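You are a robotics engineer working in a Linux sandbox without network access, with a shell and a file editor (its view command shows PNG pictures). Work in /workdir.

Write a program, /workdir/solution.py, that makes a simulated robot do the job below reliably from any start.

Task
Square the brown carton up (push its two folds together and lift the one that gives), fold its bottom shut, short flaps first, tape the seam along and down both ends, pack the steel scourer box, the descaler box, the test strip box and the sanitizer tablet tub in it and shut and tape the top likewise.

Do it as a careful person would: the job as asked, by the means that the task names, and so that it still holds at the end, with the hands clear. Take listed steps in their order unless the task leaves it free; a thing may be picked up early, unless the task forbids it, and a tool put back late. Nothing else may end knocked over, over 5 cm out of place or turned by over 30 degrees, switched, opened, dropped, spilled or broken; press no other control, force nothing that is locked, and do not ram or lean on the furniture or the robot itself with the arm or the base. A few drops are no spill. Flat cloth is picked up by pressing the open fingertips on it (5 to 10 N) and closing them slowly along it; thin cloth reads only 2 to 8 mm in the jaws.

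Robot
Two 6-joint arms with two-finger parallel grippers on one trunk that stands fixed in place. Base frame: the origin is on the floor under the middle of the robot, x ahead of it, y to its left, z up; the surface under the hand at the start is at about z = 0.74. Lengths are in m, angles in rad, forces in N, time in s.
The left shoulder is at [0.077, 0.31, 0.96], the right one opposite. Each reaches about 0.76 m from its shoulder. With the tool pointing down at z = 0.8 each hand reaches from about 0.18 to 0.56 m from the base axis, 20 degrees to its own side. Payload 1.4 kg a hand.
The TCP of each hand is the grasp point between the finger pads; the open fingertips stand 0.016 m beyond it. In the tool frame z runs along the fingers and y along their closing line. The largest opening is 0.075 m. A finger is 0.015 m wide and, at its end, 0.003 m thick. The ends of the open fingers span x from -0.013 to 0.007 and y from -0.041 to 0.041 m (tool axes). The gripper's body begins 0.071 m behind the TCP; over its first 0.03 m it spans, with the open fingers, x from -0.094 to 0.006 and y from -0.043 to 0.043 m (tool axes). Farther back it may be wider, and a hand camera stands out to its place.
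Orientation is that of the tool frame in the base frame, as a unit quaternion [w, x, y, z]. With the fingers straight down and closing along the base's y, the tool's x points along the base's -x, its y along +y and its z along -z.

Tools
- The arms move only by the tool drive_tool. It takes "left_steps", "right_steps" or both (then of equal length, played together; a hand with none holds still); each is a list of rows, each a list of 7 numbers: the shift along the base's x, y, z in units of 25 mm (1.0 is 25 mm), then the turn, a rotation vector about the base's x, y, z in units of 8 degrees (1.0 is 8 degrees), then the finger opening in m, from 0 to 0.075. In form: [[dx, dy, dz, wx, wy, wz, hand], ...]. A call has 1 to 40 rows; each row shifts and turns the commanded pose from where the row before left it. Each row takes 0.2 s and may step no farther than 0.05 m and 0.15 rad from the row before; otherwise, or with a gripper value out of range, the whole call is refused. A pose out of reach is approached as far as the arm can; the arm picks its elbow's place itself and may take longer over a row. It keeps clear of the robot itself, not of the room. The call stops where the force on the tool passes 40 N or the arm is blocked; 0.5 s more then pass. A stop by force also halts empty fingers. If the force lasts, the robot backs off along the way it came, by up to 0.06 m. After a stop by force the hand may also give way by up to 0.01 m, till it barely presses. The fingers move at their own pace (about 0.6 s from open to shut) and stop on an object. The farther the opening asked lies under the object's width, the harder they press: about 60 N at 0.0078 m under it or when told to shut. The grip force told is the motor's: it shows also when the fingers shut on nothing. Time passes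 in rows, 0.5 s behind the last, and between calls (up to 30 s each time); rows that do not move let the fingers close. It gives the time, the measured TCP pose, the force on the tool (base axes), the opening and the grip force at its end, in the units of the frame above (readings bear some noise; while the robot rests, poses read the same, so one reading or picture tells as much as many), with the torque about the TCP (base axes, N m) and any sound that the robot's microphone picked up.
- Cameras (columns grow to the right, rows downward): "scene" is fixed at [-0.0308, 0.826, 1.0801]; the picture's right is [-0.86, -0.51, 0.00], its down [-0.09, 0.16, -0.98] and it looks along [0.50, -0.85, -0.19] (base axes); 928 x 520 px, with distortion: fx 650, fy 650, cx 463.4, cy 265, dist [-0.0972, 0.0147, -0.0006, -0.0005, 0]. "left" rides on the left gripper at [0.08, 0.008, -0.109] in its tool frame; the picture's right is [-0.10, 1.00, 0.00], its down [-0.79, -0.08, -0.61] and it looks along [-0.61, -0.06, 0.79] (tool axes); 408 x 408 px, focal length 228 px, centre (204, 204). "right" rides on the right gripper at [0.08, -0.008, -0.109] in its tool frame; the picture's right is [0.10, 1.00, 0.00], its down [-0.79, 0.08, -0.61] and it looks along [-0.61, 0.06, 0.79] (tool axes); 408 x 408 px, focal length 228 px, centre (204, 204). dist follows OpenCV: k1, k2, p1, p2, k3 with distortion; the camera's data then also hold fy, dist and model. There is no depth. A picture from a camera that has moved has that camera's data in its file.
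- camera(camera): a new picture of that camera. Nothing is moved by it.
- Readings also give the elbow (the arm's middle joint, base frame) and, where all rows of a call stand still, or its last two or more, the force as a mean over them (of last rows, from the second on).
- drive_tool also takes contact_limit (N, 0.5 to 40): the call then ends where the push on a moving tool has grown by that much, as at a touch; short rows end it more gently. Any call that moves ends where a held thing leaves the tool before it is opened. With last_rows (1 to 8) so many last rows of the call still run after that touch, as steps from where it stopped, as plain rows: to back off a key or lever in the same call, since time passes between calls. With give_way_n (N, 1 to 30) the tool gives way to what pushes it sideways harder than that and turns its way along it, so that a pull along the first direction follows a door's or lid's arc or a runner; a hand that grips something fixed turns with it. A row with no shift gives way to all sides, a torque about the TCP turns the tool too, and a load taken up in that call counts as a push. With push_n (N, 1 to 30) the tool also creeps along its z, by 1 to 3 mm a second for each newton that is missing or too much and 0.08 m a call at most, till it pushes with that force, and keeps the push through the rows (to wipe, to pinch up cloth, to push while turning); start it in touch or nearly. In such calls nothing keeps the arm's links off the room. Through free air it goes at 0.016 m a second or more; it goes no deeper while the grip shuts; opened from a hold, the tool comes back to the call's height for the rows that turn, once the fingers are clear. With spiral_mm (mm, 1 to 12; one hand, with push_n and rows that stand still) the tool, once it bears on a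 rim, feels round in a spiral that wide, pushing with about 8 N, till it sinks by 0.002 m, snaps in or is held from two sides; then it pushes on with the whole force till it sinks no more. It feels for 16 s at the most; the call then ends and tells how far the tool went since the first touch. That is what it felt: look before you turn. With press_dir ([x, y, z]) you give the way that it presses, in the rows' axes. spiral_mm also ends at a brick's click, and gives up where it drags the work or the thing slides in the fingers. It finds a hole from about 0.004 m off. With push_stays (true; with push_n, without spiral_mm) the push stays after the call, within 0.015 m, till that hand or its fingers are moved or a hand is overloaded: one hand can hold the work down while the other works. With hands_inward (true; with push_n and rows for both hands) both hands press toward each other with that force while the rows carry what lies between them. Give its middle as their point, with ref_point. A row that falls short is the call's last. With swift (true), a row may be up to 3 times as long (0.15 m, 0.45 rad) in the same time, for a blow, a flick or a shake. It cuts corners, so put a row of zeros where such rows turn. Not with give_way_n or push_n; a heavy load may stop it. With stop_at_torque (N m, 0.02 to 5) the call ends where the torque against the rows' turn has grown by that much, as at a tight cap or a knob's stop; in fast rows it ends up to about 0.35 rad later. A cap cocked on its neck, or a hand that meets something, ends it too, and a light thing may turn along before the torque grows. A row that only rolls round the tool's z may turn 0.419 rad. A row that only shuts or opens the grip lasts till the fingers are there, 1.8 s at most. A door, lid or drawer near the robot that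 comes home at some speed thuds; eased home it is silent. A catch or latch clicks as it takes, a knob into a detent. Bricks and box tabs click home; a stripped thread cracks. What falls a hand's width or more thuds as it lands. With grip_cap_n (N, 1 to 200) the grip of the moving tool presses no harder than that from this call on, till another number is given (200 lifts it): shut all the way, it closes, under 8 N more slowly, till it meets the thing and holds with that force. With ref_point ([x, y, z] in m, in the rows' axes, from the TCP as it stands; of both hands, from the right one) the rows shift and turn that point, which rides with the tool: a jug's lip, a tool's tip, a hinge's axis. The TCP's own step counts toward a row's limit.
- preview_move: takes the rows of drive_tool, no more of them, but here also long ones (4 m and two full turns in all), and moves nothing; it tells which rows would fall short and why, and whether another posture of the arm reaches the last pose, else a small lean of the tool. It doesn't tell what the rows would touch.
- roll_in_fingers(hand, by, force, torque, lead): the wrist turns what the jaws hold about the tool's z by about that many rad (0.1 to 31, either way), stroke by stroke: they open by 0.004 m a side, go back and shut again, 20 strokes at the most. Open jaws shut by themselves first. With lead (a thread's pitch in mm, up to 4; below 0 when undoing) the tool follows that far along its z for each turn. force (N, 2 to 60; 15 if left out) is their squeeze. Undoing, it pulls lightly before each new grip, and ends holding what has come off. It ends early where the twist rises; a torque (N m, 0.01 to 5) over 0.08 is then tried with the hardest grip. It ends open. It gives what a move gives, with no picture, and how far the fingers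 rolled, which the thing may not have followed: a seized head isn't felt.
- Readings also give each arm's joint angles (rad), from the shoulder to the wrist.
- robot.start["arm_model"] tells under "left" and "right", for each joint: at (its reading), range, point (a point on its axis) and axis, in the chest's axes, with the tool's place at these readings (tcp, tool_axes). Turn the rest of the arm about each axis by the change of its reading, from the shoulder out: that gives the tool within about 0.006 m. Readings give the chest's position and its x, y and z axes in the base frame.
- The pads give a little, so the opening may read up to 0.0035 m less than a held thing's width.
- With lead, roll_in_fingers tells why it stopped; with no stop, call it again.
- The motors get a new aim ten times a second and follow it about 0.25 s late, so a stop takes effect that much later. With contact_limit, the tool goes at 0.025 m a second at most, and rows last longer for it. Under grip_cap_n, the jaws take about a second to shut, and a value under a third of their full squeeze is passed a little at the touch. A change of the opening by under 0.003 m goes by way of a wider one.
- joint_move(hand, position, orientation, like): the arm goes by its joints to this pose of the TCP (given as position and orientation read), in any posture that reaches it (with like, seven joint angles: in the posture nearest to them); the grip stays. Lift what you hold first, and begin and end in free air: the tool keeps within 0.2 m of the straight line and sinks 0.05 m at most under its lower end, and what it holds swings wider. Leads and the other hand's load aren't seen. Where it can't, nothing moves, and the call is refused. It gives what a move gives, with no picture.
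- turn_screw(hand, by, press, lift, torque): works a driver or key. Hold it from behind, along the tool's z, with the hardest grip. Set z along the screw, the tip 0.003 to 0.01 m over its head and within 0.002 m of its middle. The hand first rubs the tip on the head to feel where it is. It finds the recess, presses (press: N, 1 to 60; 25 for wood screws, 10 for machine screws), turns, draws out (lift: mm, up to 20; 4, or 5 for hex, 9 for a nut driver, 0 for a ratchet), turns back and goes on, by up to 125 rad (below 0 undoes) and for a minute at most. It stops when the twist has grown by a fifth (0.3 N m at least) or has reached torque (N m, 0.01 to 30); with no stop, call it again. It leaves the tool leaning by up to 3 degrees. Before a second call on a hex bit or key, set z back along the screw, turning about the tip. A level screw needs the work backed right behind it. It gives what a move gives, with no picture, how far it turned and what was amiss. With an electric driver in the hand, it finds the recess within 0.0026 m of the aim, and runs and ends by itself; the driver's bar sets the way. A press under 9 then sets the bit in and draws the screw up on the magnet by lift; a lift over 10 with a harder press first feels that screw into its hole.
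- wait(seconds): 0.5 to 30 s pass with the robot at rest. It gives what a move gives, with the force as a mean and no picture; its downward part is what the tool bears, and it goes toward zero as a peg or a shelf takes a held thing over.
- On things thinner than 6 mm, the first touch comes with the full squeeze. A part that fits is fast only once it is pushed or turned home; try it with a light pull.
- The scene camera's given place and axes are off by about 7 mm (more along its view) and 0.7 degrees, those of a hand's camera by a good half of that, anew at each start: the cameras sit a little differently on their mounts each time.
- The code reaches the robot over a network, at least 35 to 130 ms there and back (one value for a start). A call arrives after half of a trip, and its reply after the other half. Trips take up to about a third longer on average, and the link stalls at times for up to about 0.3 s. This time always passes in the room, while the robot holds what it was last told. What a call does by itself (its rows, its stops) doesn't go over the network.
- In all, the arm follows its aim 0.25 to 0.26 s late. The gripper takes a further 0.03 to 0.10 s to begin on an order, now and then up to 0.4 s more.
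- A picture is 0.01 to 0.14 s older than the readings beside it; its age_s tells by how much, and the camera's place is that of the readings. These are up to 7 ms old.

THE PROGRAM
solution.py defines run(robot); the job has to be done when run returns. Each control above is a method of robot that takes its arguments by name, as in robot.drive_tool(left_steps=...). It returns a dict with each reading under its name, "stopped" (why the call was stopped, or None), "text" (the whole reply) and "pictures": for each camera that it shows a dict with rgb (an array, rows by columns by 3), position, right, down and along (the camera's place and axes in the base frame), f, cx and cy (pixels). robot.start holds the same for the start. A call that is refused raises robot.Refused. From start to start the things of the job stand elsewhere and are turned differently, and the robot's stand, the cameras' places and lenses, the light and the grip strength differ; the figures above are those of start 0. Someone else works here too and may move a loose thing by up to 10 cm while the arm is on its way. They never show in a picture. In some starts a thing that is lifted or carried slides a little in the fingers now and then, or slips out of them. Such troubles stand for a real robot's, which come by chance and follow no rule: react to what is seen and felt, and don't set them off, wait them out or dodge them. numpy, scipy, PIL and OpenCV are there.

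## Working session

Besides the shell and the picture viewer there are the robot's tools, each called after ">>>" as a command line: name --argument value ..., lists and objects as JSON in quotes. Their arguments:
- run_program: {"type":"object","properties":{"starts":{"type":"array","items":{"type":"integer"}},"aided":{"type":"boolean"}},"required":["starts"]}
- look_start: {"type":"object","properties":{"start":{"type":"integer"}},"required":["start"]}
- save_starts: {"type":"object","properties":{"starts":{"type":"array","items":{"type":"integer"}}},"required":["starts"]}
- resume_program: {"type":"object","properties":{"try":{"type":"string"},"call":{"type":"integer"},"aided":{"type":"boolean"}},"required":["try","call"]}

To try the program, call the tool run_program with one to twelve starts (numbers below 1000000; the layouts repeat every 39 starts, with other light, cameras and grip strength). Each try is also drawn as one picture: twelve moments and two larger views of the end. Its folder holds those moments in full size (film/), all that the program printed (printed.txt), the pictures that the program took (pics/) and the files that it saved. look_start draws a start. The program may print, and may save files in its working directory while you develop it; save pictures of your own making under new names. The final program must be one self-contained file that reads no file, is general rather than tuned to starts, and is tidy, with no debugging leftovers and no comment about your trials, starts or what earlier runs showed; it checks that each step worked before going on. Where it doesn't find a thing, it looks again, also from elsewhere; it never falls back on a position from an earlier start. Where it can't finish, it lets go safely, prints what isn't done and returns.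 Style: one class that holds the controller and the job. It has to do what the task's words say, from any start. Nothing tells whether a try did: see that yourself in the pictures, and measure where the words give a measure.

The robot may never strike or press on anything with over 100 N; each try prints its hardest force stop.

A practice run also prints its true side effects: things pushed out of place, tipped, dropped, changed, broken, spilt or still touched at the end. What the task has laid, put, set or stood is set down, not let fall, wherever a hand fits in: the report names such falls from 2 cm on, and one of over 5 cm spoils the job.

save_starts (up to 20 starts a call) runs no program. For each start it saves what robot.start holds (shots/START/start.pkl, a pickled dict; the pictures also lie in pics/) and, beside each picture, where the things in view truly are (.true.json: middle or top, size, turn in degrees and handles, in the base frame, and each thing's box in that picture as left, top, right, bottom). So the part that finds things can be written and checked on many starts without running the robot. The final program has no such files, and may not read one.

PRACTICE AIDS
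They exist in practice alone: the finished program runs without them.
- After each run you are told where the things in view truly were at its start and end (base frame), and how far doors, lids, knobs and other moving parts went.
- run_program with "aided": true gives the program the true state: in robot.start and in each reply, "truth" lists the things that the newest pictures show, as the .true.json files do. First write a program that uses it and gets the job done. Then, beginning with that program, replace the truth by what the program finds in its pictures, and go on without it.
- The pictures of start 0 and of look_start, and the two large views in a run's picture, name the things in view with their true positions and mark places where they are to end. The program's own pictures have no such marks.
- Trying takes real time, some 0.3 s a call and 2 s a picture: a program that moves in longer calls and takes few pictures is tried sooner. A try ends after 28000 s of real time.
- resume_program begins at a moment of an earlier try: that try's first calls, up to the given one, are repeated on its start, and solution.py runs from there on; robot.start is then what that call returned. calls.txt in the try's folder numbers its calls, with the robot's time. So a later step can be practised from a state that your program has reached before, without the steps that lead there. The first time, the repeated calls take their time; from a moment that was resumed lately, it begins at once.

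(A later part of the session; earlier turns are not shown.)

```bash
cd /workdir && cat src/a_head.py
```

```text
import contextlib
import functools
import itertools

import cv2
import numpy as np
from scipy.ndimage import binary_fill_holes, map_coordinates
from scipy.optimize import least_squares
from scipy.spatial.transform import Rotation

SIDE = {'left': 1, 'right': -1}
TABLE = 0.74
UP = np.array([0, 0, 1.0])
DOWN = np.diag([-1.0, 1, -1])
CORNERS = np.array(list(itertools.product((0, 1.0), repeat=3)))

# Arm: link frames, joint limits, joint stiffness (N m / rad) and the lag that friction causes (rad).
FLANGE = np.array([[0, 0, 1], [0, 1, 0], [-1, 0, 0.0]])
WRIST_TO_TCP = np.array([0.044, 0, 0.1663])
LOW = np.array([-2.5, -1.536, 0.035, -1.536, -1.536, -2.059])
HIGH = np.array([2.5, 2.059, 3.054, 1.536, 1.536, 2.059])
LEVER = np.array([0.45, 0.45, 0.35, 0.25, 0.18, 0.06])
STIFFNESS = np.array([80, 80, 80, 10, 10, 10.0])
LAG = np.radians([0.22, 0.1, 0.62, 0.8, 0.8, 0.72])
OPEN = 0.075
TIP = np.array([0.005, 0, 0.016])
OUTER_TIP = TIP - [0, OPEN / 2, 0]
CAMERA = np.array([0.08, 0, -0.109])

# Views of the flat carton that tell most about each arm's errors: distance, dip, swing and roll.
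SURVEY = {'right': ((0.44, 55, -40, 40), (0.34, 40, -50, -60), (0.34, 70, -10, 50), (0.38, 45, 30, 80), (0.42, 40, 45, 10)),
          'left': ((0.44, 45, -20, -80), (0.42, 40, 25, -70), (0.26, 45, 20, 30), (0.42, 40, -40, 30), (0.44, 55, -55, 40))}

# Balls (x, y, z, radius) that cover one finger, from its pad outward, and the rest of the hand.
FINGER_BALLS = np.array([(-3, 2, 11, 5), (-3, 3, 0, 7), (-5, 6, -18, 11), (-25, 5, -18, 9), (-7, 8, -38, 14), (-30, 8, -38, 14), (-50, 6, -40, 10),
                         (-8, 11, -60, 15), (-35, 11, -60, 15), (-62, 10, -58, 13), (-85, 10, -60, 11)]) / 1000
HAND_BALLS = np.array([*itertools.product((-77, -44, -11), (-27, 0, 27), [-85], [19]), (-44, 0, -115, 33), (-44, 0, -145, 33),
                       (-44, 0, -180, 34), (15, 0, -125, 10), (40, 0, -125, 10), (62, 0, -125, 10), (87, 0, -120, 21)]) / 1000
TOOL_BALLS = np.r_[FINGER_BALLS, FINGER_BALLS * [1, -1, 1, 1], HAND_BALLS]

# Outlines of the open fingertips in the right hand's picture (px), and the points that they start from.
TIP_OUTLINES = (np.array([(-21, 25), (-3, 0), (0, 0), (2, 2), (3, 12), (1, 27)], float),
                np.array([(-7, 27), (-7, 11), (-3.5, 1.5), (-1, 0), (2, 0.5), (16, 25)], float))
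TIP_POINTS = np.array([[0.0068, -0.0385, 0.0145], [0.0066, 0.0397, 0.0145]])
HAND_OUTLINE = np.array([(142, 165), (110, 195), (45, 243), (2, 300), (60, 408), (340, 408), (385, 298), (272, 176),
                         (252, 180), (252, 300), (205, 300), (195, 272), (143, 268), (151, 185)], float)

# Views of the standing carton from its two ends, tried in turn.
END_VIEWS = (dict(left=(0.45, 42, -25, -70), right=(0.42, 44, 36, 65)), dict(left=(0.45, 50, -10, 0), right=(0.42, 55, 10, 0)))

# Carton: inner length and width, height of the long walls, flap length, board thickness.
LENGTH, WIDTH, HEIGHT, FLAP, BOARD = 0.24, 0.17, 0.112, 0.086, 0.0035
END, FLANK = LENGTH / 2 + BOARD, WIDTH / 2 + BOARD

WORK_SPOT = np.array([0.39, -0.2, -1.3])

# Things to pack: their size, and their place in the carton, along and across it.
ITEMS = {'steel scourer box': (0.095, 0.055, 0.045), 'descaler box': (0.09, 0.05, 0.036), 'test strip box': (0.075, 0.04, 0.026),
         'sanitizer tablet tub': (0.05, 0.05, 0.045)}
BERTHS = dict(zip(ITEMS, ((0.042, 0.027), (-0.046, -0.033), (0.056, -0.035), (-0.05, 0.027))))

# Hue (degrees), saturation, and how strictly other hues are left out.
COLOURS = {'card': (35, 0.36, 0.8), 'gun': (2, 0.8, 1.6), 'floor': (15, 0.4, 2.5),
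           **dict(zip(ITEMS, ((218, 0.45, 1), (134, 0.25, 0.7), (49, 0.75, 1.5), (-10, 0.6, 1.6))))}

# Tape gun, in its own axes: x from the handle to the nose, z up as it lies.
GUN_HEIGHT, GUN_WEIGHT, GUN_MIDDLE, HANDLE_WIDTH = 0.029, 4.5, np.array([0.02, 0, 0]), 0.022
ROLL, ROLLER, ROLLER_RADIUS = np.array([0.0376, 0.0077, 0]), np.array([0.1405, -0.05, 0]), 0.013
GUN_BALLS = np.array([(-138, -17, 0, 18), (-105, -17, 0, 18), (-70, -17, 0, 18), (-35, -17, 0, 18), (105, -35, 0, 28),
                      *[(37 + 32 * np.cos(a), 7.5 + 32 * np.sin(a), 0, 29) for a in np.arange(6) * np.pi / 3],
                      (140, -50, 15, 14), (140, -50, -15, 14), (127, -25, 15, 14), (127, -25, -15, 14)]) / 1000


def turn(vector):
    return Rotation.from_rotvec(np.asarray(vector, float)).as_matrix()


def turn_vector(matrix):
    return Rotation.from_matrix(matrix).as_rotvec()


def axis_turn(axis, angle):
    R = np.zeros(np.shape(angle) + (3, 3))
    i, k = (axis + 1) % 3, (axis + 2) % 3
    R[..., axis, axis] = 1
    R[..., i, i] = R[..., k, k] = np.cos(angle)
    R[..., k, i] = np.sin(angle)
    R[..., i, k] = -R[..., k, i]
    return R


rx, ry, rz = (functools.partial(axis_turn, axis) for axis in range(3))


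def rad(degrees):
    return np.radians(degrees)


def unit(v):
    return np.asarray(v, float) / np.linalg.norm(v)


def heading(a):
    return np.array([np.cos(a), np.sin(a), 0])


def frame(z, x):
    """The orientation with this z axis whose x axis is nearest to the given one."""
    z = unit(z)
    x = unit(x - z * (z @ x))
    return np.c_[x, np.cross(z, x), z]


def arm_base(hand):
    return np.array([0.06, 0.3 * SIDE[hand], 0.96])


def forward(hand, joints):
    """TCP position, tool orientation and the shoulder, elbow and two wrist points, for one or many sets of joint angles."""
    a = joints.T
    swung = rz(a[0])
    upper, fore, last = (swung @ ry(angle) for angle in (a[1], a[1] + a[2] - np.pi / 2, a[1] + a[2] + a[3] - np.pi / 2))
    shoulder = arm_base(hand) + 0.02 * swung[..., 0]
    elbow = shoulder + 0.264 * upper[..., 2]
    pitch = elbow + fore @ [0.245, 0, 0.06]
    wrist = pitch + 0.074 * last[..., 0]
    R = last @ rz(a[4]) @ rx(a[5]) @ FLANGE
    return wrist + R @ WRIST_TO_TCP, R, (shoulder, elbow, pitch, wrist, fore[..., 2], last[..., 2])


def inverse(hand, p, R):
    """Joint angles for one or many TCP poses. If a pose is too far away, the elbow bends backward."""
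    x, y, z = (p - R @ WRIST_TO_TCP - arm_base(hand)).T
    yaw = np.arctan2(y, x)
    M = np.moveaxis(rz(-yaw) @ R @ FLANGE.T, (-2, -1), (0, 1))
    pitch = np.arctan2(-M[2, 0], M[0, 0])
    pitch += 2 * np.pi * (pitch < -np.pi / 2)
    r, z = np.hypot(x, y) - 0.02 - 0.074 * np.cos(pitch), z + 0.074 * np.sin(pitch)
    upper, fore = 0.264, np.hypot(0.245, 0.06)
    c = (r * r + z * z - upper ** 2 - fore ** 2) / (2 * upper * fore)
    bend = np.arccos(np.clip(c, -1, 1)) - 3 * np.maximum(c - 1, 0)
    shoulder = np.arctan2(r, z) - np.arctan2(fore * np.sin(bend), upper + fore * np.cos(bend))
    elbow = bend + np.arctan2(0.06, 0.245)
    return np.array([yaw, shoulder, elbow, pitch - shoulder - elbow + np.pi / 2,
                     np.arcsin(np.clip(M[1, 0], -1, 1)), np.arctan2(-M[1, 2], M[1, 1])]).T


def jacobian(hand, a, at):
    """Velocity and turn rate of the tool point `at` for each joint."""
    p, R, (shoulder, elbow, pitch, wrist, _, swing) = forward(hand, a)
    side = rz(a[0])[:, 1]
    axes = np.array([UP, side, side, side, swing, R[:, 2]])
    pivots = np.array([arm_base(hand), shoulder, elbow, pitch, wrist, wrist])
    return np.c_[np.cross(axes, p + R @ at - pivots), axes].T


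def friction(a):
    """How far each joint lags behind its command. The shoulder's friction grows with its load."""
    reach = 0.264 * np.sin(a[1]) + 0.252 * np.sin(a[1] + a[2] - 0.24)
    return LAG + [0, rad(2.6) * abs(reach), 0, 0, 0, 0]


def arm_balls(hand, joints, openings, held):
    """Balls that cover an arm in each of several postures: their centres, their radii and the gap that each should keep."""
    p, R, (shoulder, elbow, pitch, wrist, fore, swing) = forward(hand, joints)
    tool = np.r_[TOOL_BALLS, held]
    spread = np.r_[np.repeat([0.5, -0.5], len(FINGER_BALLS)), np.zeros(len(HAND_BALLS) + len(held))]
    centres = p[:, None] + (tool[:, :3] + np.outer(openings, spread)[..., None] * [0, 1, 0]) @ R.transpose(0, 2, 1)
    links = [shoulder + f * (elbow - shoulder) for f in (0.5, 0.75, 1)] + [wrist + 0.04 * swing]
    links += [pitch + f * (elbow + 0.06 * fore - pitch) for f in np.linspace(0, 1, 6)]
    keep = np.r_[np.clip(-0.25 * TOOL_BALLS[:, 2] - 0.002, -0.005, 0.015), np.full(len(held), -0.012), np.full(len(links), 0.02)]
    return np.concatenate([centres, np.stack(links, 1)], 1), np.r_[tool[:, 3], np.full(len(links), 0.04)], keep


def distances(points, others):
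    """From each point to each of the others, in each of several postures."""
    squares = (points ** 2).sum(-1)[..., None] + (others ** 2).sum(-1)[..., None, :] - 2 * points @ others.swapaxes(-1, -2)
    return np.sqrt(np.abs(squares))


def gaps(points, slabs):
    """The distance of each point from the nearest block. With a leading axis, each set of points has its own blocks."""
    edges = slabs[..., [4, 2, 1], :] - slabs[..., :1, :]
    size = np.linalg.norm(edges, axis=-1, keepdims=True)
    axes = edges / size
    middle = axes @ (slabs[..., 0, :] + slabs[..., 7, :])[..., None] / 2
    along = axes.reshape(*axes.shape[:-3], -1, 3) @ points.swapaxes(-1, -2)
    beyond = np.abs(along.reshape(*along.shape[:-2], -1, 3, along.shape[-1]) - middle) - size / 2
    return (np.sqrt((np.maximum(beyond, 0) ** 2).sum(-2)) + np.minimum(beyond.max(-2), 0)).min(-2)


def block(centre, size, axes=np.eye(3)):
    edges = (axes * size).T
    return slab(centre - edges.sum(0) / 2, *edges)


def slab(corner, a, b, c):
    """The eight corners of the block that three edges span."""
    return corner + CORNERS @ np.array([a, b, c])


def drum(centre, radius, height):
    return np.array([centre + radius * heading(a) + z * UP for a in np.arange(16) * np.pi / 8 for z in (-height / 2, height / 2)])


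def carton_slabs(corner, bottom, top):
    """Walls and flaps about the carton's middle: x along the long walls, z from bottom to top.

    `corner` is the angle between the walls, `bottom` and `top` how far the four flaps are folded in.
    """
    long, short = np.array([LENGTH, 0, 0]), WIDTH * heading(-corner)
    start, slabs = -(long + short) / 2, []
    for k, side in enumerate((long, short, -long, -short)):
        along = unit(side)
        out = np.array([-along[1], along[0], 0])
        half = HEIGHT / 2 - k % 2 * 0.004
        slabs.append(slab(start - half * UP, side, 2 * half * UP, BOARD * out))
        for end, fold in ((-UP, bottom[k]), (UP, top[k])):
            way, face = np.cos(fold) * end - np.sin(fold) * out, np.cos(fold) * out + np.sin(fold) * end
            hinge = start + half * end + BOARD / 2 * out + 0.003 * along
            slabs.append(slab(hinge - BOARD / 2 * face, side - 0.006 * along, FLAP * way, BOARD * face))
        start = start + side
    return np.array(slabs)


def carton_model(x, y, yaw, roll, corner, bottom, top):
    """The carton on the table. `yaw` points along the long walls to the right, `roll` turns it about that line."""
    slabs = carton_slabs(corner, bottom, top) @ (rz(yaw) @ rx(roll)).T
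    return slabs + [x, y, TABLE - slabs[..., 2].min()]


def flat_carton(x, y, yaw):
    return carton_model(x, y, yaw, -np.pi / 2, rad(2), np.zeros(4), np.zeros(4))


def pairs(long, short):
    """Fold angles of the four flaps of one end, from degrees."""
    return rad([long, short, long, short])


def gun_slabs(x, y, yaw):
    parts = (((-0.088, -0.02, 0), (0.13, 0.022, 0.028)), (ROLL, (0.11, 0.11, 0.054)), ((0.12, -0.04, 0), (0.07, 0.05, 0.056)))
    return np.array([block(np.array(centre), size) for centre, size in parts]) @ rz(yaw).T + [x, y, TABLE + GUN_HEIGHT]


def gun_reds(x, y, yaw):
    """The red parts of the tape gun: the hub of its roll, and its handle."""
    parts = drum(ROLL + 0.0245 * UP, 0.0375, 0.001), block(np.array([-0.0875, -0.02, 0]), (0.127, 0.021, 0.027))
    return [part @ rz(yaw).T + [x, y, TABLE + GUN_HEIGHT] for part in parts]


def item_pieces(size, x, y, yaw):
    """The coloured part of an item: a whole box, or the lid of the round tub."""
    if size[0] == size[1]:
        return [drum(np.array([x, y, TABLE + size[2] - 0.0065]), size[0] / 2 - 0.0005, 0.011)]
    return [block(np.array([x, y, TABLE + size[2] / 2]), size, rz(yaw))]


def leaflet(x, y, yaw):
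    """The leaning sheet, from the middle of its foot."""
    axes = rz(yaw) @ rx(rad(64))
    return [block([x, y, TABLE] + 0.148 * axes[:, 1], (0.425, 0.296, 0.003), axes)]


def pointing(way, dip, swing=0, roll=0):
    """A tool along this level direction, dipped, swung about the vertical and rolled, all in degrees."""
    return rz(np.arctan2(way[1], way[0]) + rad(swing)) @ ry(rad(dip)) @ FLANGE @ rz(rad(roll))


def blend(ends, f):
    """Values between the first and the second half of `ends`."""
    first, last = np.reshape(ends, (2, -1))
    return first + f * (last - first)


PLATFORM = block([-0.04, 0, 0.7], [0.404, 0.88, 0.32])[None]

# How the right hand holds the gun: the point on the handle and the tool's orientation, in the gun's axes.
TO_CARRY = np.array([-0.07, -0.019, -0.005]), ry(rad(-25)) @ DOWN
TO_TAPE = np.array([-0.052, -0.019, -0.005]), ry(rad(-20)) @ DOWN @ rz(np.pi)


def project(view, points, eye=None):
    position, axes = eye or view['eye']
    q = (points - position) @ axes
    return q[..., :2] / np.maximum(q[..., 2:], 0.01) * view['f'] + [view['cx'], view['cy']]


def on_plane(view, pixels, height):
    """Where the rays through these pixels meet a level plane."""
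    position, axes = view['eye']
    rays = np.concatenate([(pixels - [view['cx'], view['cy']]) / view['f'], np.ones_like(pixels[..., :1])], -1) @ axes.T
    return position + rays * (height - position[2]) / np.minimum(rays[..., 2:], -1e-6)


def in_sight(view, points):
    """The pixels of these points, and whether the picture shows them."""
    pixels = project(view, points)
    return pixels, sample(view['hidden'], pixels, order=0, mode='constant', cval=1) == 0


def sample(image, pixels, **options):
    return map_coordinates(image, np.moveaxis(pixels[..., ::-1], -1, 0), **{'order': 1, 'mode': 'nearest', **options})


def tint(view, colour):
    """How much each pixel has of one of the COLOURS: 0 for grey and other hues, 1 for the full colour."""
    if colour not in view:
        hue, saturation, strictness = COLOURS[colour]
        chroma = view['chroma'] * np.exp(-1j * rad(hue)) / saturation
        share = np.clip(chroma.real - strictness * np.abs(chroma.imag), 0, 1.2)
        view[colour] = np.maximum(share, 0.8 * binary_fill_holes(share > 0.5) * (colour in ITEMS))
    return view[colour]


def outline(view, pieces, eye=None, step=5):
    """Points on the silhouette of these convex pieces, as (corner, corner, fraction), with their normals and pixels."""
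    height, width = view['rgb'].shape[:2]
    covered = np.zeros((2 * height, 2 * width), np.uint8)
    points = np.concatenate(pieces)
    corners, first, places = np.clip(project(view, points, eye), -3000, 3000), 0, []
    for piece in pieces:
        hull = first + cv2.convexHull(corners[first:first + len(piece)].astype(np.float32), returnPoints=False)[:, 0]
        cv2.fillConvexPoly(covered, np.int32(np.round(corners[hull] * 32)), 1, 8, 4)
        ring = np.r_[hull, hull[0]]
        arc = np.r_[0, np.cumsum(np.linalg.norm(np.diff(corners[ring], axis=0), axis=1))]
        at = np.interp(np.arange(step / 2, arc[-1], step), arc, np.arange(len(ring)))
        places.append(np.c_[ring[at.astype(int)], ring[at.astype(int) + 1], at % 1])
        first += len(piece)
    places = np.concatenate(places)
    edges = corners[places[:, 1].astype(int)] - corners[places[:, 0].astype(int)]
    normals = edges[:, ::-1] * [1, -1] / np.linalg.norm(edges, axis=1, keepdims=True)
    pixels = project(view, on_edges(pieces, places), eye)
    keep = ((pixels > 3) & (pixels < [width - 4, height - 4])).all(1)
    for off in (0.8, 2.5):
        keep &= sample(covered, 2 * (pixels + off * normals), order=0) == 0
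    return places[keep], normals[keep], pixels[keep]


def on_edges(pieces, places):
    a, b = np.concatenate(pieces)[places[:, :2].astype(int).T]
    return a + places[:, 2:] * (b - a)


def find_edges(view, colour, pixels, normals, reach):
    """How far along each normal the colour ends, and whether it does."""
    steps = np.arange(-reach - 2, reach + 2.1, 0.5)
    line = pixels[:, None] + normals[:, None] * steps[:, None]
    value, blind = sample(tint(view, colour), line), sample(view['hidden'], line, order=0, mode='constant', cval=1)
    drop, steps = value[:, :-6] - value[:, 6:], steps[3:-3]
    drop[(blind[:, :-6] | blind[:, 6:] > 0) | (value[:, 6:] > 0.45)] = 0
    best = np.argmax(drop * np.exp(-0.5 * (steps / reach / 1.5) ** 2), 1)
    strength = drop[np.arange(len(best)), best]
    weight = np.clip(drop - strength[:, None] / 2, 0, None) * (np.abs(steps - steps[best][:, None]) <= 2.5)
    return (weight * steps).sum(1) / (weight.sum(1) + 1e-9), (strength > 0.4) & (np.abs(steps[best]) < reach)


def contrast(views, colour, pieces, shifts, grid):
    """How well the silhouette parts this colour from others, at each of these shifts, which lie `grid` apart."""
    score = np.zeros(len(shifts))
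    for view in views:
        band = max(2, round(0.6 * grid * view['f'] / np.linalg.norm(view['eye'][0] - pieces[0][0])))
        if (colour, band) not in view:
            blurred = cv2.GaussianBlur(tint(view, colour), (0, 0), band / 2)
            view[colour, band] = np.pad((np.minimum(blurred, 0.8) - 0.4) * (1 - view['hidden']), 1)
        image = view[colour, band]
        places, normals, _ = outline(view, pieces, step=2 * band)
        pixels = project(view, on_edges(pieces, places) + shifts[:, None]) + 1.5
        for off, weight in ((-2.5, 0.5), (-1, 1), (1, -1)):
            x, y = np.clip(pixels + off * band * normals, 0, len(image) - 1).astype(int).T
            score += weight * band * image[y, x].sum(0)
    return score


def search(views, colour, shape, middle, extent, grid, yaws):
    """The best contrast that the shape has on a grid round `middle`, and its x, y and yaw there."""
    steps = np.arange(-extent, extent + 1e-6, grid)
    shifts = np.array([(x, y, 0) for x in steps for y in steps])
    scores = np.array([contrast(views, colour, shape(*middle[:2], yaw), shifts, grid) for yaw in yaws])
    k, i = np.unravel_index(scores.argmax(), scores.shape)
    return scores.max(), np.r_[middle[:2] + shifts[i, :2], yaws[k]]


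def fit_outline(views, colour, scene, guess, leeway, reaches):
    """Fit the parameters from which `scene` makes pieces and camera poses, so that the silhouettes lie on the colour's edges.

    Gives the parameters, their covariance, and how many of the silhouettes' points are in view and how many of them on an edge.
    """
    x, spread = np.asarray(guess, float), np.diag(np.square(leeway))
    for reach in reaches:
        pieces, eyes = scene(x)
        marks, in_view = [], 0
        for view, eye in zip(views, eyes):
            places, normals, pixels = outline(view, pieces, eye, 4)
            offsets, found = find_edges(view, colour, pixels, normals, reach)
            marks.append((places[found], normals[found], (pixels + normals * offsets[:, None])[found]))
            in_view += np.sum(sample(view['hidden'], pixels, order=0) == 0)

        def misfit(x):
            pieces, eyes = scene(x)
            return np.concatenate([((project(view, on_edges(pieces, places), eye) - seen) * normals).sum(1)
                                   for view, eye, (places, normals, seen) in zip(views, eyes, marks)] + [(x - guess) / leeway])

        def loss(squares):
            scale = np.r_[np.full(len(squares) - len(x), max(0.7, reach / 4) ** 2), np.full(len(x), 1e6)]
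            return np.array([scale * np.log1p(squares / scale), 1 / (1 + squares / scale), 0 * squares])

        fit = least_squares(misfit, x, x_scale=leeway, loss=loss, max_nfev=6)
        x, spread = fit.x, np.linalg.inv(fit.jac.T @ fit.jac)
    return x, spread, in_view, np.sum(np.abs(fit.fun[:-len(x)]) < 1.5)


def fit_shape(views, colour, shape, guess, leeway, reaches=(8, 4, 3)):
    """The shape's parameters that fit these views, how many points of its silhouette lie on an edge, and their share of those in view."""
    x, _, in_view, matched = fit_outline(views, colour, lambda x: (shape(*x), [view['eye'] for view in views]), guess, leeway, reaches)
    return x, matched, matched / max(in_view, 1)


def find_fingertips(view):
    """Pixels of the two open fingertips, or None where they do not stand out from what is behind them."""
    mirror = -SIDE[view['hand']]
    grey, found = view['rgb'].max(2).astype(np.float32)[:, ::mirror], []
    for shape, best in zip(TIP_OUTLINES, ((141, 171), (265, 181))):
        along = np.linspace(0, len(shape) - 1, 400)
        line = np.c_[[np.interp(along, range(len(shape)), c) for c in shape.T]].T
        arc = np.r_[0, np.cumsum(np.linalg.norm(np.diff(line, axis=0), axis=1))]
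        line = line[np.searchsorted(arc, np.arange(0.5, arc[-1]))]
        normals = np.gradient(line, axis=0) @ [[0, -1], [1, 0]]
        normals /= np.linalg.norm(normals, axis=1, keepdims=True)
        for reach, step in ((22, 1), (1.2, 0.1)):
            tries = np.stack(np.meshgrid(*[np.arange(-reach, reach + 0.01, step)] * 2), -1).reshape(-1, 1, 2) + best
            outer, inner = sample(grey, tries + line + normals), sample(grey, tries + line - normals)
            contrast = ((outer - inner) / (outer + inner + 20)).mean(1)
            best = tries[contrast.argmax(), 0]
        if contrast.max() < 0.2:
            return None
        found.append(best if mirror > 0 else [len(grey[0]) - 1 - best[0], best[1]])
    return np.array(found)


class Failed(Exception):
    """A step of the job did not work."""
```

```bash
cd /workdir && cat src/b_ctl.py src/b_plan.py
```

```text
class CartonJob:
    """Controller of both arms, perception and the steps of the job."""

    def __init__(self, robot):
        self.robot = robot
        self.reply = robot.start
        self.errors = {h: np.zeros(15) for h in SIDE}
        self.first_joints = {h: self.read_joints(h) for h in SIDE}
        self.opening = {h: OPEN for h in SIDE}
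        self.payload = {h: (0.0, np.zeros(3)) for h in SIDE}
        self.held = {h: np.zeros((0, 4)) for h in SIDE}
        self.obstacles = {'table': [block([0.5, 0, TABLE - 0.1], [3, 3, 0.2])], 'platform': PLATFORM}
        self.carton, self.items, self.unpacked, self.squared = {}, {}, list(ITEMS), False
        self.edge = self.gun = self.gun_home = self.gun_stand = self.grasp = None
        self.command, self.aim, self.lag, self.wrench = {}, {}, {}, {}
        for hand in SIDE:
            self.take_command(hand)

    # ------------------------------------------------------------------ arm control

    def read_joints(self, hand):
        q, s = self.reply[hand + '_joint angles'], -SIDE[hand]
        return np.array([s * q[0], q[1], q[3], q[4], -s * (q[5] - np.pi / 2), s * q[6]])

    def place(self, hand, joints, at=(0, 0, 0), errors=None):
        """Where the tool point `at` truly is at these motor angles, and the tool's orientation."""
        errors = self.errors[hand] if errors is None else errors
        p, R, _ = forward(hand, joints + errors[:6])
        return p + R @ at + errors[6:9], R

    def pose(self, hand, at=(0, 0, 0)):
        return self.place(hand, self.read_joints(hand), at)

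    def aimed(self, hand, at=(0, 0, 0)):
        return self.place(hand, self.aim[hand], at)

    def take_command(self, hand):
        """Take the pose in which the hand stands as the robot's command."""
        w, x, y, z = self.reply[hand + '_orientation']
        self.command[hand] = np.array(self.reply[hand + '_position']), Rotation.from_quat([x, y, z, w]).as_matrix()
        self.aim[hand] = self.read_joints(hand)
        self.lag[hand], self.wrench[hand] = np.zeros(6), np.zeros(6)

    def stay(self, hand):
        """After a move that was cut short, tell the robot anew to hold the hand where it is."""
        self.take_command(hand)
        with contextlib.suppress(self.robot.Refused):
            self.reply = self.robot.joint_move(hand=hand, position=self.reply[hand + '_position'], orientation=self.reply[hand + '_orientation'],
                                               like=self.reply[hand + '_joint angles'])

    def solve(self, hand, p, R, at=(0, 0, 0)):
        """Motor angles that put the tool point `at` at this pose, and their distance from the limits."""
        a = inverse(hand, np.asarray(p) - R @ at - self.errors[hand][6:9], R) - self.errors[hand][:6]
        return a, min((a - LOW).min(), (HIGH - a).min(), a[2] - 0.35)

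    def move(self, step=0.03, rows=1, **paths):
        """Drive one or both hands through waypoints, both in time with each other.

        A waypoint is a dict with any of p (place of the tool point `at`), R, w (opening) and F (force
        to exert there), or with q for motor angles; what is left out stays as it is.
        """
        paths = {h: path if isinstance(path, list) else [path] for h, path in paths.items()}
        now = {h: (self.aim[h], self.opening[h], self.wrench[h]) for h in paths}
        samples = {h: [] for h in paths}
        for k in range(max(map(len, paths.values()))):
            legs = {h: self.leg(h, now[h], path[k] if k < len(path) else {}, step) for h, path in paths.items()}
            count = max(rows, *(n for n, _ in legs.values()))
            for h, (_, along) in legs.items():
                samples[h] += [along((i + 1) / count) for i in range(count)]
                now[h] = samples[h][-1]
        self.play(samples)

    def leg(self, hand, start, to, step):
        """The number of rows that one leg of a path needs, and its state as a function of progress."""
        a0, opening, wrench0 = start
        at = np.asarray(to.get('at', (0, 0, 0)), float)
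        p0, R0 = self.place(hand, a0, at)
        p1, R1 = np.asarray(to.get('p', p0), float), to.get('R', R0)
        spin = turn_vector(R1 @ R0.T)
        wrench1 = wrench0
        if 'F' in to:
            wrench1 = np.r_[to['F'], np.cross(R1 @ at, to['F'])]
        if 'q' in to:
            need = np.abs((to['q'] - a0) * [1.3, 1.3, 1.3, 1, 1, 0.8]).max() / min(0.1, 3 * step)
        else:
            need = max(np.linalg.norm(p1 - p0) / step, np.linalg.norm(spin) / min(0.1, 5 * step))

        def along(f):
            if 'q' in to:
                a = a0 + f * (to['q'] - a0)
            else:
                a, margin = self.solve(hand, p0 + f * (p1 - p0), turn(f * spin) @ R0, at)
                if margin < -0.03:
                    raise Failed(f'the {hand} arm cannot reach {np.round(p1, 3)}')
            return a, float(to.get('w', opening)), wrench0 + f * (wrench1 - wrench0)

        return int(np.ceil(need + np.linalg.norm(wrench1[:3] - wrench0[:3]) / 2.5 - 1e-6)), along

    def play(self, samples):
        """Send the samples as rows. The command leads by what friction, payload and pressing take."""
        rows = {h: [] for h in samples}
        for step in zip(*samples.values()):
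            targets = {}
            for hand, (a, opening, wrench) in zip(samples, step):
                change = a - self.aim[hand]
                wanted = np.sign(change) * friction(a) - self.lag[hand]
                self.lag[hand] += np.clip(wanted, -3 * np.abs(change), 3 * np.abs(change))
                self.aim[hand], self.opening[hand], self.wrench[hand] = a, opening, wrench
                weight, centre = self.payload[hand]
                torque = jacobian(hand, a, np.zeros(3)).T @ wrench + jacobian(hand, a, centre)[2] * weight
                lead = self.lag[hand] + torque / STIFFNESS
                lead /= max(1, np.linalg.norm(forward(hand, a + lead)[0] - forward(hand, a)[0]) / 0.085)
                p, R, _ = forward(hand, np.clip(a + lead, LOW + 0.01, HIGH - 0.01))
                targets[hand] = p - self.command[hand][0], turn_vector(R @ self.command[hand][1].T)
                self.command[hand] = p, R
            parts = int(max(max(np.linalg.norm(d) / 0.049, np.linalg.norm(t) / 0.148) for d, t in targets.values())) + 1
            for hand, (d, t) in targets.items():
                rows[hand] += [[*(d / parts / 0.025).tolist(), *(t / parts / rad(8)).tolist(), self.opening[hand]]] * parts
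        for k in range(0, max(map(len, rows.values())), 40):
            self.reply = self.robot.drive_tool(**{h + '_steps': r[k:k + 40] for h, r in rows.items()})
            if self.reply['stopped'] or 'out of reach' in self.reply['text']:
                why = self.reply['stopped'] or 'out of reach'
                for hand in SIDE:
                    self.stay(hand)
                raise Failed(f'a move was stopped ({why})')

    def settle(self, *hands, within=0.001, tries=5):
        """Take out what friction leaves of the position error of hands that touch nothing."""
        for _ in range(tries):
            off = [h for h in hands if np.linalg.norm(self.pose(h, TIP)[0] - self.aimed(h, TIP)[0]) > within]
            if not off:
                break
            for hand in off:
                error = self.aim[hand] - self.read_joints(hand)
                way = np.sign(error)
                lag = way * np.maximum(way * (self.lag[hand] + error), 0.75 * friction(self.aim[hand]))
                self.lag[hand] = np.where(np.abs(error) * LEVER > within / 2, np.clip(lag, -0.08, 0.08), self.lag[hand])
            self.move(**{hand: {} for hand in off})

    def follow(self, paths, first=0, last=None, step=0.015):
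        self.move(step, **{hand: path[first:last] for hand, path in paths.items()})

    def push(self, paths, first=0, last=None, within=0.005, most=6):
        """Follow waypoints against a resistance along their `way`, harder or softer where a hand trails or leads.

        Card that is caught yields slowly, so hands that are far behind keep pressing for a while. Tells whether they got through.
        """
        extra = dict.fromkeys(paths, 0.0)
        for ways in list(zip(*paths.values()))[first:last]:
            for tried in range(14):
                self.move(0.012, **{h: dict(to, F=to['F'] + extra[h] * to['way']) for h, to in zip(paths, ways)})
                if tried > 2:
                    self.reply = self.robot.wait(seconds=8)
                behind = {h: (to['p'] - self.pose(h, to['at'])[0]) @ to['way'] for h, to in zip(paths, ways)}
                for hand, to in zip(paths, ways):
                    give = to['way'] @ jacobian(hand, self.aim[hand], to['at'])[:3]
                    extra[hand] = np.clip(extra[hand] + 0.7 * behind[hand] / (give / STIFFNESS @ give), -most / 2, most)
                print('    push', tried, {h[0]: (round(behind[h] * 1e3), round(extra[h], 1)) for h in paths})
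                if max(behind.values()) < (within if tried < 2 else 2 * within):
                    break
            else:
                return False
        return True

    # ------------------------------------------------------------------ planning

    def slabs(self, *but):
        return np.array([s for name, slabs in self.obstacles.items() if name not in but for s in slabs])

    def balls(self, hand, joints, openings):
        centres, radii, keep = arm_balls(hand, joints + self.errors[hand][:6], openings, self.held[hand])
        return centres + self.errors[hand][6:9], radii, keep

    def postures(self, hand, path):
        """The motor angles at each of these waypoints."""
        if 'q' in path[0]:
            return np.array([to['q'] for to in path])
        p = np.array([to['p'] - to['R'] @ to['at'] if 'at' in to else to['p'] for to in path])
        return inverse(hand, p - self.errors[hand][6:9], np.array([to['R'] for to in path])) - self.errors[hand][:6]

    def shortfalls(self, paths, fixed):
        """By how much these paths lack joint range and clearance: 0 is ample, from 1 on they cannot be run.

        The robot stops short of its platform and its own arms by its readings, so those gaps count without their errors.
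        A waypoint's `avoid` holds blocks that stand there at that moment only, `spare` a gap for the fingertips too.
        """
        lacks, balls = {}, {h: self.balls(h, self.aim[h][None], [self.opening[h]]) for h in SIDE if h not in paths}
        for hand, path in paths.items():
            a = self.postures(hand, path)
            centres, radii, keep = balls[hand] = self.balls(hand, a, [to.get('w', self.opening[hand]) for to in path])
            room, wanted = gaps(centres, fixed), np.maximum(keep, [[to.get('spare', -1)] for to in path])
            if 'avoid' in path[0]:
                room = np.minimum(room, gaps(centres, np.array([to.get('avoid', path[0]['avoid']) for to in path])))
            p, _, (shoulder, elbow, *_) = forward(hand, a)
            as_read = centres - (self.place(hand, a)[0] - p)[:, None]
            own = np.stack([shoulder + f * (elbow - shoulder) for f in np.linspace(0, 1, 7)] + [shoulder - 0.05 * UP, shoulder - 0.1 * UP], 1)
            lacks[hand, 'joints'] = np.c_[np.maximum(LOW + 0.16 - a, a + 0.16 - HIGH), 0.55 - a[:, 2]] / 0.15
            lacks[hand, 'things'] = (wanted + radii - room) / np.maximum(wanted, 0.008)
            lacks[hand, 'platform'] = (0.027 + radii - gaps(as_read, PLATFORM)) / 0.015
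            lacks[hand, 'own arm'] = (0.09 - (distances(as_read, own).min(2) - radii)[:, :len(TOOL_BALLS)].min(1)) / 0.028
            lacks[hand, 'jumps'] = np.abs(np.diff(a, axis=0)) - (9 if 'apart' in path[0] else 1.2)
        (left, left_radii, _), (right, right_radii, _) = balls['left'], balls['right']
        lacks['other arm'] = 1 - ((distances(left, right) - right_radii).min(2) - left_radii) / 0.025
        self.lacks = lacks
        return np.maximum(np.concatenate([lack.ravel() for lack in lacks.values()]), 0)

    def choose(self, plan, usual, spread, but=(), tries=6):
        """The parameters near the usual ones for which `plan` gives paths with ample room, and their worst shortfall."""
        fixed, usual, spread = self.slabs(*but), np.asarray(usual, float), np.asarray(spread, float)
        random, best = np.random.default_rng(0), None
        for k in range(tries):
            fit = least_squares(lambda x: np.r_[self.shortfalls(plan(*(usual + spread * x)), fixed), 0.3 * x],
                                random.uniform(-1.8, 1.8, len(usual)) * (k > 0), bounds=(-2, 2), max_nfev=25, ftol=0.003)
            best = fit if best is None or fit.cost < best.cost else best
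            worst = best.fun[:-len(usual)].max()
            if worst < 0.5:
                break
        return usual + spread * best.x, worst

    def planned(self, plan, usual, spread, but=()):
        x, worst = self.choose(plan, usual, spread, but)
        if worst > 1:
            raise Failed('there is no room for the arms')
        return plan(*x)

    def travel(self, **goals):
        """Bring the hands through free air to these waypoints, round whatever stands between."""
        ends = {h: self.postures(h, [to])[0] for h, to in goals.items()}
        widths = {h: to.get('w', self.opening[h]) for h, to in goals.items()}

        def plan(*x):
            paths = {}
            for (hand, end), bends in zip(ends.items(), np.reshape(x, (-1, 2, 6))):
                f = np.linspace(0, 1, 13)[1:, None]
                way = self.aim[hand] + f * (end - self.aim[hand]) + np.sin(np.pi * f * [1, 2]) @ bends
                paths[hand] = [dict(q=q, w=np.interp(t, [0.3, 0.7], [self.opening[hand], widths[hand]]), spare=min(0.025, 0.15 * min(t, 1 - t)))
                               for q, t in zip(way, f[:, 0])]
            return paths

        self.move(step=0.04, **self.planned(plan, np.zeros(12 * len(goals)), np.full(12 * len(goals), 0.4)))
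```

```bash
cd /workdir && cat src/c_see.py
```

```text
    # ------------------------------------------------------------------ cameras and calibration

    def look(self, hand):
        """A picture of a hand's camera, with its colours balanced on the grey gripper."""
        view = dict(self.robot.camera(camera=hand)['pictures'][hand], hand=hand, joints=self.read_joints(hand))
        p, R, _ = forward(hand, view['joints'])
        view['mount'] = R.T @ (view['position'] - p), R.T @ np.c_[view['right'], view['down'], view['along']]
        other = 'left' if hand == 'right' else 'right'
        view['other arm'] = self.balls(other, self.read_joints(other)[None], [self.opening[other]])
        return self.placed(view)

    def placed(self, view):
        """The view with the camera's place in the room, and with a mask of what the robot itself hides."""
        grey = np.median(view['rgb'][310:400, 120:290], (0, 1)) + 1
        rgb = view['rgb'] / (grey / grey[1]) ** 0.6
        view['chroma'] = rgb @ np.exp(2j * np.pi / 3 * np.arange(3)) / (rgb.mean(2) + 25)
        view['eye'] = position, axes = self.eye(view)
        hand = HAND_OUTLINE if view['hand'] == 'right' else HAND_OUTLINE * [-1, 1] + [407, 0]
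        hidden = cv2.fillPoly(np.zeros(view['rgb'].shape[:2], np.uint8), [np.int32(hand)], 1)
        (_, right, _), (front, left, top) = PLATFORM[0, [0, 7]]
        x, y, _ = np.moveaxis(on_plane(view, np.dstack(np.indices(hidden.shape)[::-1]), top), 2, 0)
        hidden[(x < front + 0.01) & (y > right) & (y < left)] = 1
        (centres,), radii, _ = view['other arm']
        for pixel, radius, depth in zip(project(view, centres), radii, (centres - position) @ axes[:, 2]):
            if depth > 0.1:
                cv2.circle(hidden, np.int32(pixel).tolist(), int(view['f'] * radius / depth), 1, -1)
        view['hidden'] = cv2.dilate(hidden, np.ones((9, 9), np.uint8))
        return view

    def look_at(self, target, **angles):
        """Bring cameras to about this distance, dip, swing and roll, with the target in the free part of their pictures."""
        def plan(*x):
            return {hand: [dict(p=target, R=pointing(self.outward(hand, target), *lean) @ ry(rad(15)), w=OPEN, spare=0.04,
                                at=CAMERA + distance * ry(rad(-15))[:, 2])] for hand, (distance, *lean) in zip(angles, np.reshape(x, (-1, 4)))}

        paths = self.planned(plan, np.ravel([*angles.values()]), [0.04, 10, 12, 25] * len(angles))
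        self.travel(**{hand: path[0] for hand, path in paths.items()})
        return [self.look(hand) for hand in angles]

    def mounted(self, view, errors):
        place, axes = view['mount']
        return place + axes @ errors[9:12], axes @ turn(errors[12:15])

    def eye(self, view, errors=None):
        errors = self.errors[view['hand']] if errors is None else errors
        p, R = self.place(view['hand'], view['joints'], errors=errors)
        place, axes = self.mounted(view, errors)
        return p + R @ place, R @ axes

    def sight_flat(self, view, flat):
        """The camera's pose as the flat carton's outline gives it, if the carton lies at `flat`, with the weight of that."""
        position, axes = view['eye']
        pieces = flat_carton(*flat)

        def scene(x):
            return pieces, [(position + x[:3], turn(x[3:]) @ axes)]

        x, spread, in_view, matched = fit_outline([view], 'card', scene, np.zeros(6), np.repeat([0.012, 0.05], 3), (14, 8, 4, 3))
        if matched < max(35, 0.6 * in_view):
            return None
        spread = spread / 2 + np.diag(np.repeat([0.0007, 0.002], 3) ** 2)
        return view, flat, scene(x)[1][0], np.linalg.cholesky(np.linalg.inv(spread)).T

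    def adjust(self, sightings, fingertips, flat):
        """Fit both arms' errors and the flat carton's pose to all sightings of it and of the fingertips."""
        leeway = np.r_[np.tile(np.r_[[0.012] * 3, [0.04] * 3, [0.03] * 3, 0.004, 0.004, 0.006, [0.007] * 3], 2), 0.1, 0.1, 0.3]
        prior = np.r_[np.zeros(30), flat]

        def misfit(x):
            errors, parts = dict(zip(SIDE, x[:30].reshape(2, 15))), []
            for view, then, (position, axes), weight in sightings:
                back = rz(then[2] - x[32])
                p, R = self.eye(view, errors[view['hand']])
                p = back @ (p - [x[30], x[31], 0]) + [then[0], then[1], 0]
                parts.append(weight @ np.r_[p - position, turn_vector(back @ R @ axes.T)])
            for view, pixels in fingertips:
                points = TIP_POINTS * [1, -SIDE[view['hand']], 1]
                parts.append((project(view, points, self.mounted(view, errors[view['hand']])) - pixels).ravel() / 0.8)
            for hand, joints in self.first_joints.items():
                parts.append((self.place(hand, joints, errors=errors[hand])[0] - forward(hand, joints)[0]) / [0.004, 0.004, 0.003])
            return np.concatenate([*parts, (x - prior) / leeway])

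        fit = least_squares(misfit, np.r_[self.errors['left'], self.errors['right'], flat], x_scale=leeway, loss='soft_l1', f_scale=2)
        self.errors = dict(zip(SIDE, fit.x[:30].reshape(2, 15)))
        return fit.x[30:], np.linalg.norm(fit.fun[:6 * len(sightings)].reshape(-1, 6), axis=1)

    def calibrate(self, views, flat):
        """Find the arms' errors from these views of the flat carton, and tell where it lies."""
        fingertips = [(view, pixels) for view in views if (pixels := find_fingertips(view)) is not None]
        guesses = [search([view], 'card', flat_carton, flat, 0.06, 0.01, flat[2] + rad(np.arange(-12, 13, 4)))[1] for view in views]
        for _ in range(2):
            sightings = [sighting for sighting in map(self.sight_flat, views, guesses) if sighting]
            while True:
                if min(sum(view['hand'] == hand for view, *_ in sightings) for hand in SIDE) < 3:
                    raise Failed('the flat carton cannot be made out')
                flat, misfits = self.adjust(sightings, fingertips, flat)
                if misfits.max() < 9:
                    break
                del sightings[misfits.argmax()]
            views, guesses = [self.placed(view) for view in views], [flat] * len(views)
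        return flat

    # ------------------------------------------------------------------ finding things

    def survey(self):
        """Calibrate both arms on the flat carton, and find the table's edge, the leaflet, the gun and the items."""
        self.obstacles['unseen'] = [block([0.5, 0, TABLE], [1, 2, 0.12])]
        self.park(*SIDE)
        flat, views = WORK_SPOT, []
        for hand, angles in SURVEY.items():
            for angle in angles:
                views += self.look_at(np.r_[flat[:2], TABLE], **{hand: angle})
                if len(views) in (1, len(angles)):
                    _, flat = search(views, 'card', flat_carton, WORK_SPOT + 0.04, 0.24, 0.02, rad(np.arange(-135, -35, 6)))
            if hand == 'right':
                self.park(hand)
        x, y, yaw = self.calibrate(views, flat)
        self.note_carton(x=x, y=y, yaw=yaw, roll=-np.pi / 2, corner=rad(2), bottom=np.zeros(4), top=np.zeros(4))
        self.make_out_table(views)
        if not self.make_out_gun(views[:len(SURVEY['right'])], np.r_[x, y, 0] + 0.29 * heading(yaw), 0):
            raise Failed('the tape gun cannot be found')
        self.find_items(views[len(SURVEY['right']):])
        self.park('left')
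        self.gun_home = self.gun
        del self.obstacles['unseen']

    def make_out_table(self, views):
        """Find where the floor shows in front of the table, and the white leaflet behind the carton."""
        grid = np.stack(np.meshgrid(np.arange(0.15, 0.55, 0.005), np.arange(-0.35, 0.1, 0.01), [TABLE], indexing='ij'), -1)[:, :, 0]
        ending = np.zeros(len(grid) - 3)
        for view in views:
            pixels, shown = in_sight(view, grid)
            floor, light = sample(tint(view, 'floor'), pixels) > 0.6, view['rgb'].min(2)
            ending += (floor[:-3] & ~floor[3:] & shown[:-3] & shown[3:]).sum(1)
            steel = sample(light, pixels)[shown & (np.abs(sample(view['chroma'], pixels)) < 0.07)]
            view['paper'] = np.clip((light / np.median(steel) - 1.05) / 0.4, 0, 1.2) if len(steel) > 20 else np.zeros(light.shape)
        self.edge = grid[ending.argmax() + 2, 0, 0] if ending.max() > 20 else PLATFORM[..., 0].max()
        _, guess = search(views, 'paper', leaflet, np.array([0.68, self.carton['y']]), 0.15, 0.015, rad(np.arange(-115, -64, 5)))
        self.obstacles['leaflet'] = leaflet(*fit_shape(views, 'paper', leaflet, guess, (0.02, 0.02, 0.1))[0])

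    def make_out_gun(self, views, near, yaw):
        """Note the gun if these views show it about there; tells whether they do."""
        _, guess = search(views, 'gun', gun_reds, near, 0.13, 0.01, yaw + rad(np.arange(-36, 37, 6)))
        pose, matched, share = fit_shape(views, 'gun', gun_reds, guess, (0.02, 0.02, 0.2))
        if matched >= 40 and share > 0.5:
            self.note_gun(pose)
        return matched >= 40 and share > 0.5

    def make_out_item(self, views, name):
        """Note the item where these views show it best, on its bottom or on its side; tells whether they show it."""
        length, width, height = ITEMS[name]
        finds = []
        for view in views:
            _, _, stats, centroids = cv2.connectedComponentsWithStats(np.uint8(tint(view, name) > 0.5) * (1 - view['hidden']))
            for area, p in zip(stats[1:, 4], on_plane(view, centroids[1:], TABLE + 0.7 * height)):
                pixel = np.linalg.norm(p - view['eye'][0]) / view['f']
                if 0.25 < area * pixel ** 2 / (length * width) < 4 and pixel < 0.004 and 0.1 < p[0] < 0.9:
                    for size, trust in (((length, width, height), 1), ((length, height, width), 0.8))[:1 + (length > width)]:
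                        shape = functools.partial(item_pieces, size)
                        _, guess = search([view], name, shape, p, 0.03, 0.005, rad(np.arange(0, 180 if length > width else 1, 15)))
                        pose, matched, share = fit_shape([view], name, shape, guess, (0.02, 0.02, 0.3), (5, 3, 2))
                        whole = in_sight(view, shape(*pose)[0])[1].mean()
                        if matched >= 8 and share > 0.65 and whole > 0.45:
                            finds.append((trust * whole * share ** 2 / pixel, pose, size))
        if finds:
            _, (x, y, yaw), size = max(finds, key=lambda find: find[0])
            self.note_item(name, np.array([x, y, TABLE]), yaw, size)
        return bool(finds)

    def find_items(self, views=()):
        """Find the items that are still to be packed, from more and more places if need be."""
        missing = [name for name in self.unpacked if not self.make_out_item(views, name)]
        beside = self.carton_axes()[0][1] + 0.28
        for hand, x, y, angle in (('left', 0.56, beside, (0.36, 60, 0, -70)), ('left', 0.3, beside, (0.33, 75, -20, -40)),
                                  ('left', 0.45, beside + 0.1, (0.42, 65, 0, 40)), ('right', 0.45, beside - 0.3, (0.42, 60, 0, 0))):
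            if missing:
                with contextlib.suppress(Failed):
                    views = self.look_at(np.array([x, y, TABLE]), **{hand: angle})
                    missing = [name for name in missing if not self.make_out_item(views, name)]
        if missing:
            raise Failed(f'the {missing[0]} cannot be found')

    def make_out_carton(self, views, otherwise):
        """Note the carton's pose and folds as these views show them; tells whether they do.

        `otherwise` holds the ways in which it may differ from what is believed of it.
        """
        finds = []
        for changes in ({}, *otherwise):
            state = {**self.carton, **changes}
            score, (state['x'], state['y'], state['yaw']) = search(
                views, 'card', lambda x, y, yaw: carton_model(**dict(state, x=x, y=y, yaw=yaw)),
                np.array([state['x'], state['y']]), 0.12, 0.015, state['yaw'] + rad(np.arange(-35, 36, 7)))
            finds.append((score, state))
        _, state = max(finds, key=lambda find: find[0])
        standing, end = abs(np.cos(state['roll'])) > 0.5, 'top' if np.cos(state['roll']) > 0 else 'bottom'

        def shape(x, y, yaw, corner, *folds):
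            return carton_model(**dict(state, x=x, y=y, yaw=yaw, corner=corner, **{end: folds}))

        x = np.r_[state['x'], state['y'], state['yaw'], state['corner'], state[end]]
        leeway = np.r_[0.02, 0.02, 0.2, 0.02 if self.squared else 0.2, np.full(4, 0.03)]
        x, *_ = fit_shape(views, 'card', shape, x, leeway, (10, 5))
        for k in range(4, 8 if standing else 4):
            tries = [np.r_[x[:k], angle, x[k + 1:]] for angle in (x[k], *rad(np.arange(0, 91, 10)))]
            scores = [contrast(views, 'card', shape(*y), np.zeros((1, 3)), 0.007)[0] + 3 * (y is tries[0]) for y in tries]
            x = tries[np.argmax(scores)]
        x, matched, share = fit_shape(views, 'card', shape, x, leeway, (5, 3))
        self.info = matched, round(share, 2)
        if matched < 50 or share < 0.55:
            return False
        self.note_carton(**dict(state, x=x[0], y=x[1], yaw=x[2], corner=x[3], **{end: x[4:]}))
        return True

    def find_carton(self, *otherwise):
        """Look at the carton with each free hand, and at what else shows."""
        hands = [hand for hand in SIDE if not len(self.held[hand])]
        for angles in END_VIEWS:
            views = self.look_at(self.model().mean((0, 1)), **{hand: angles[hand] for hand in hands})
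            if self.make_out_carton(views, otherwise):
                for name in self.unpacked:
                    self.make_out_item(views, name)
                return views
        raise Failed('the carton cannot be made out')
```

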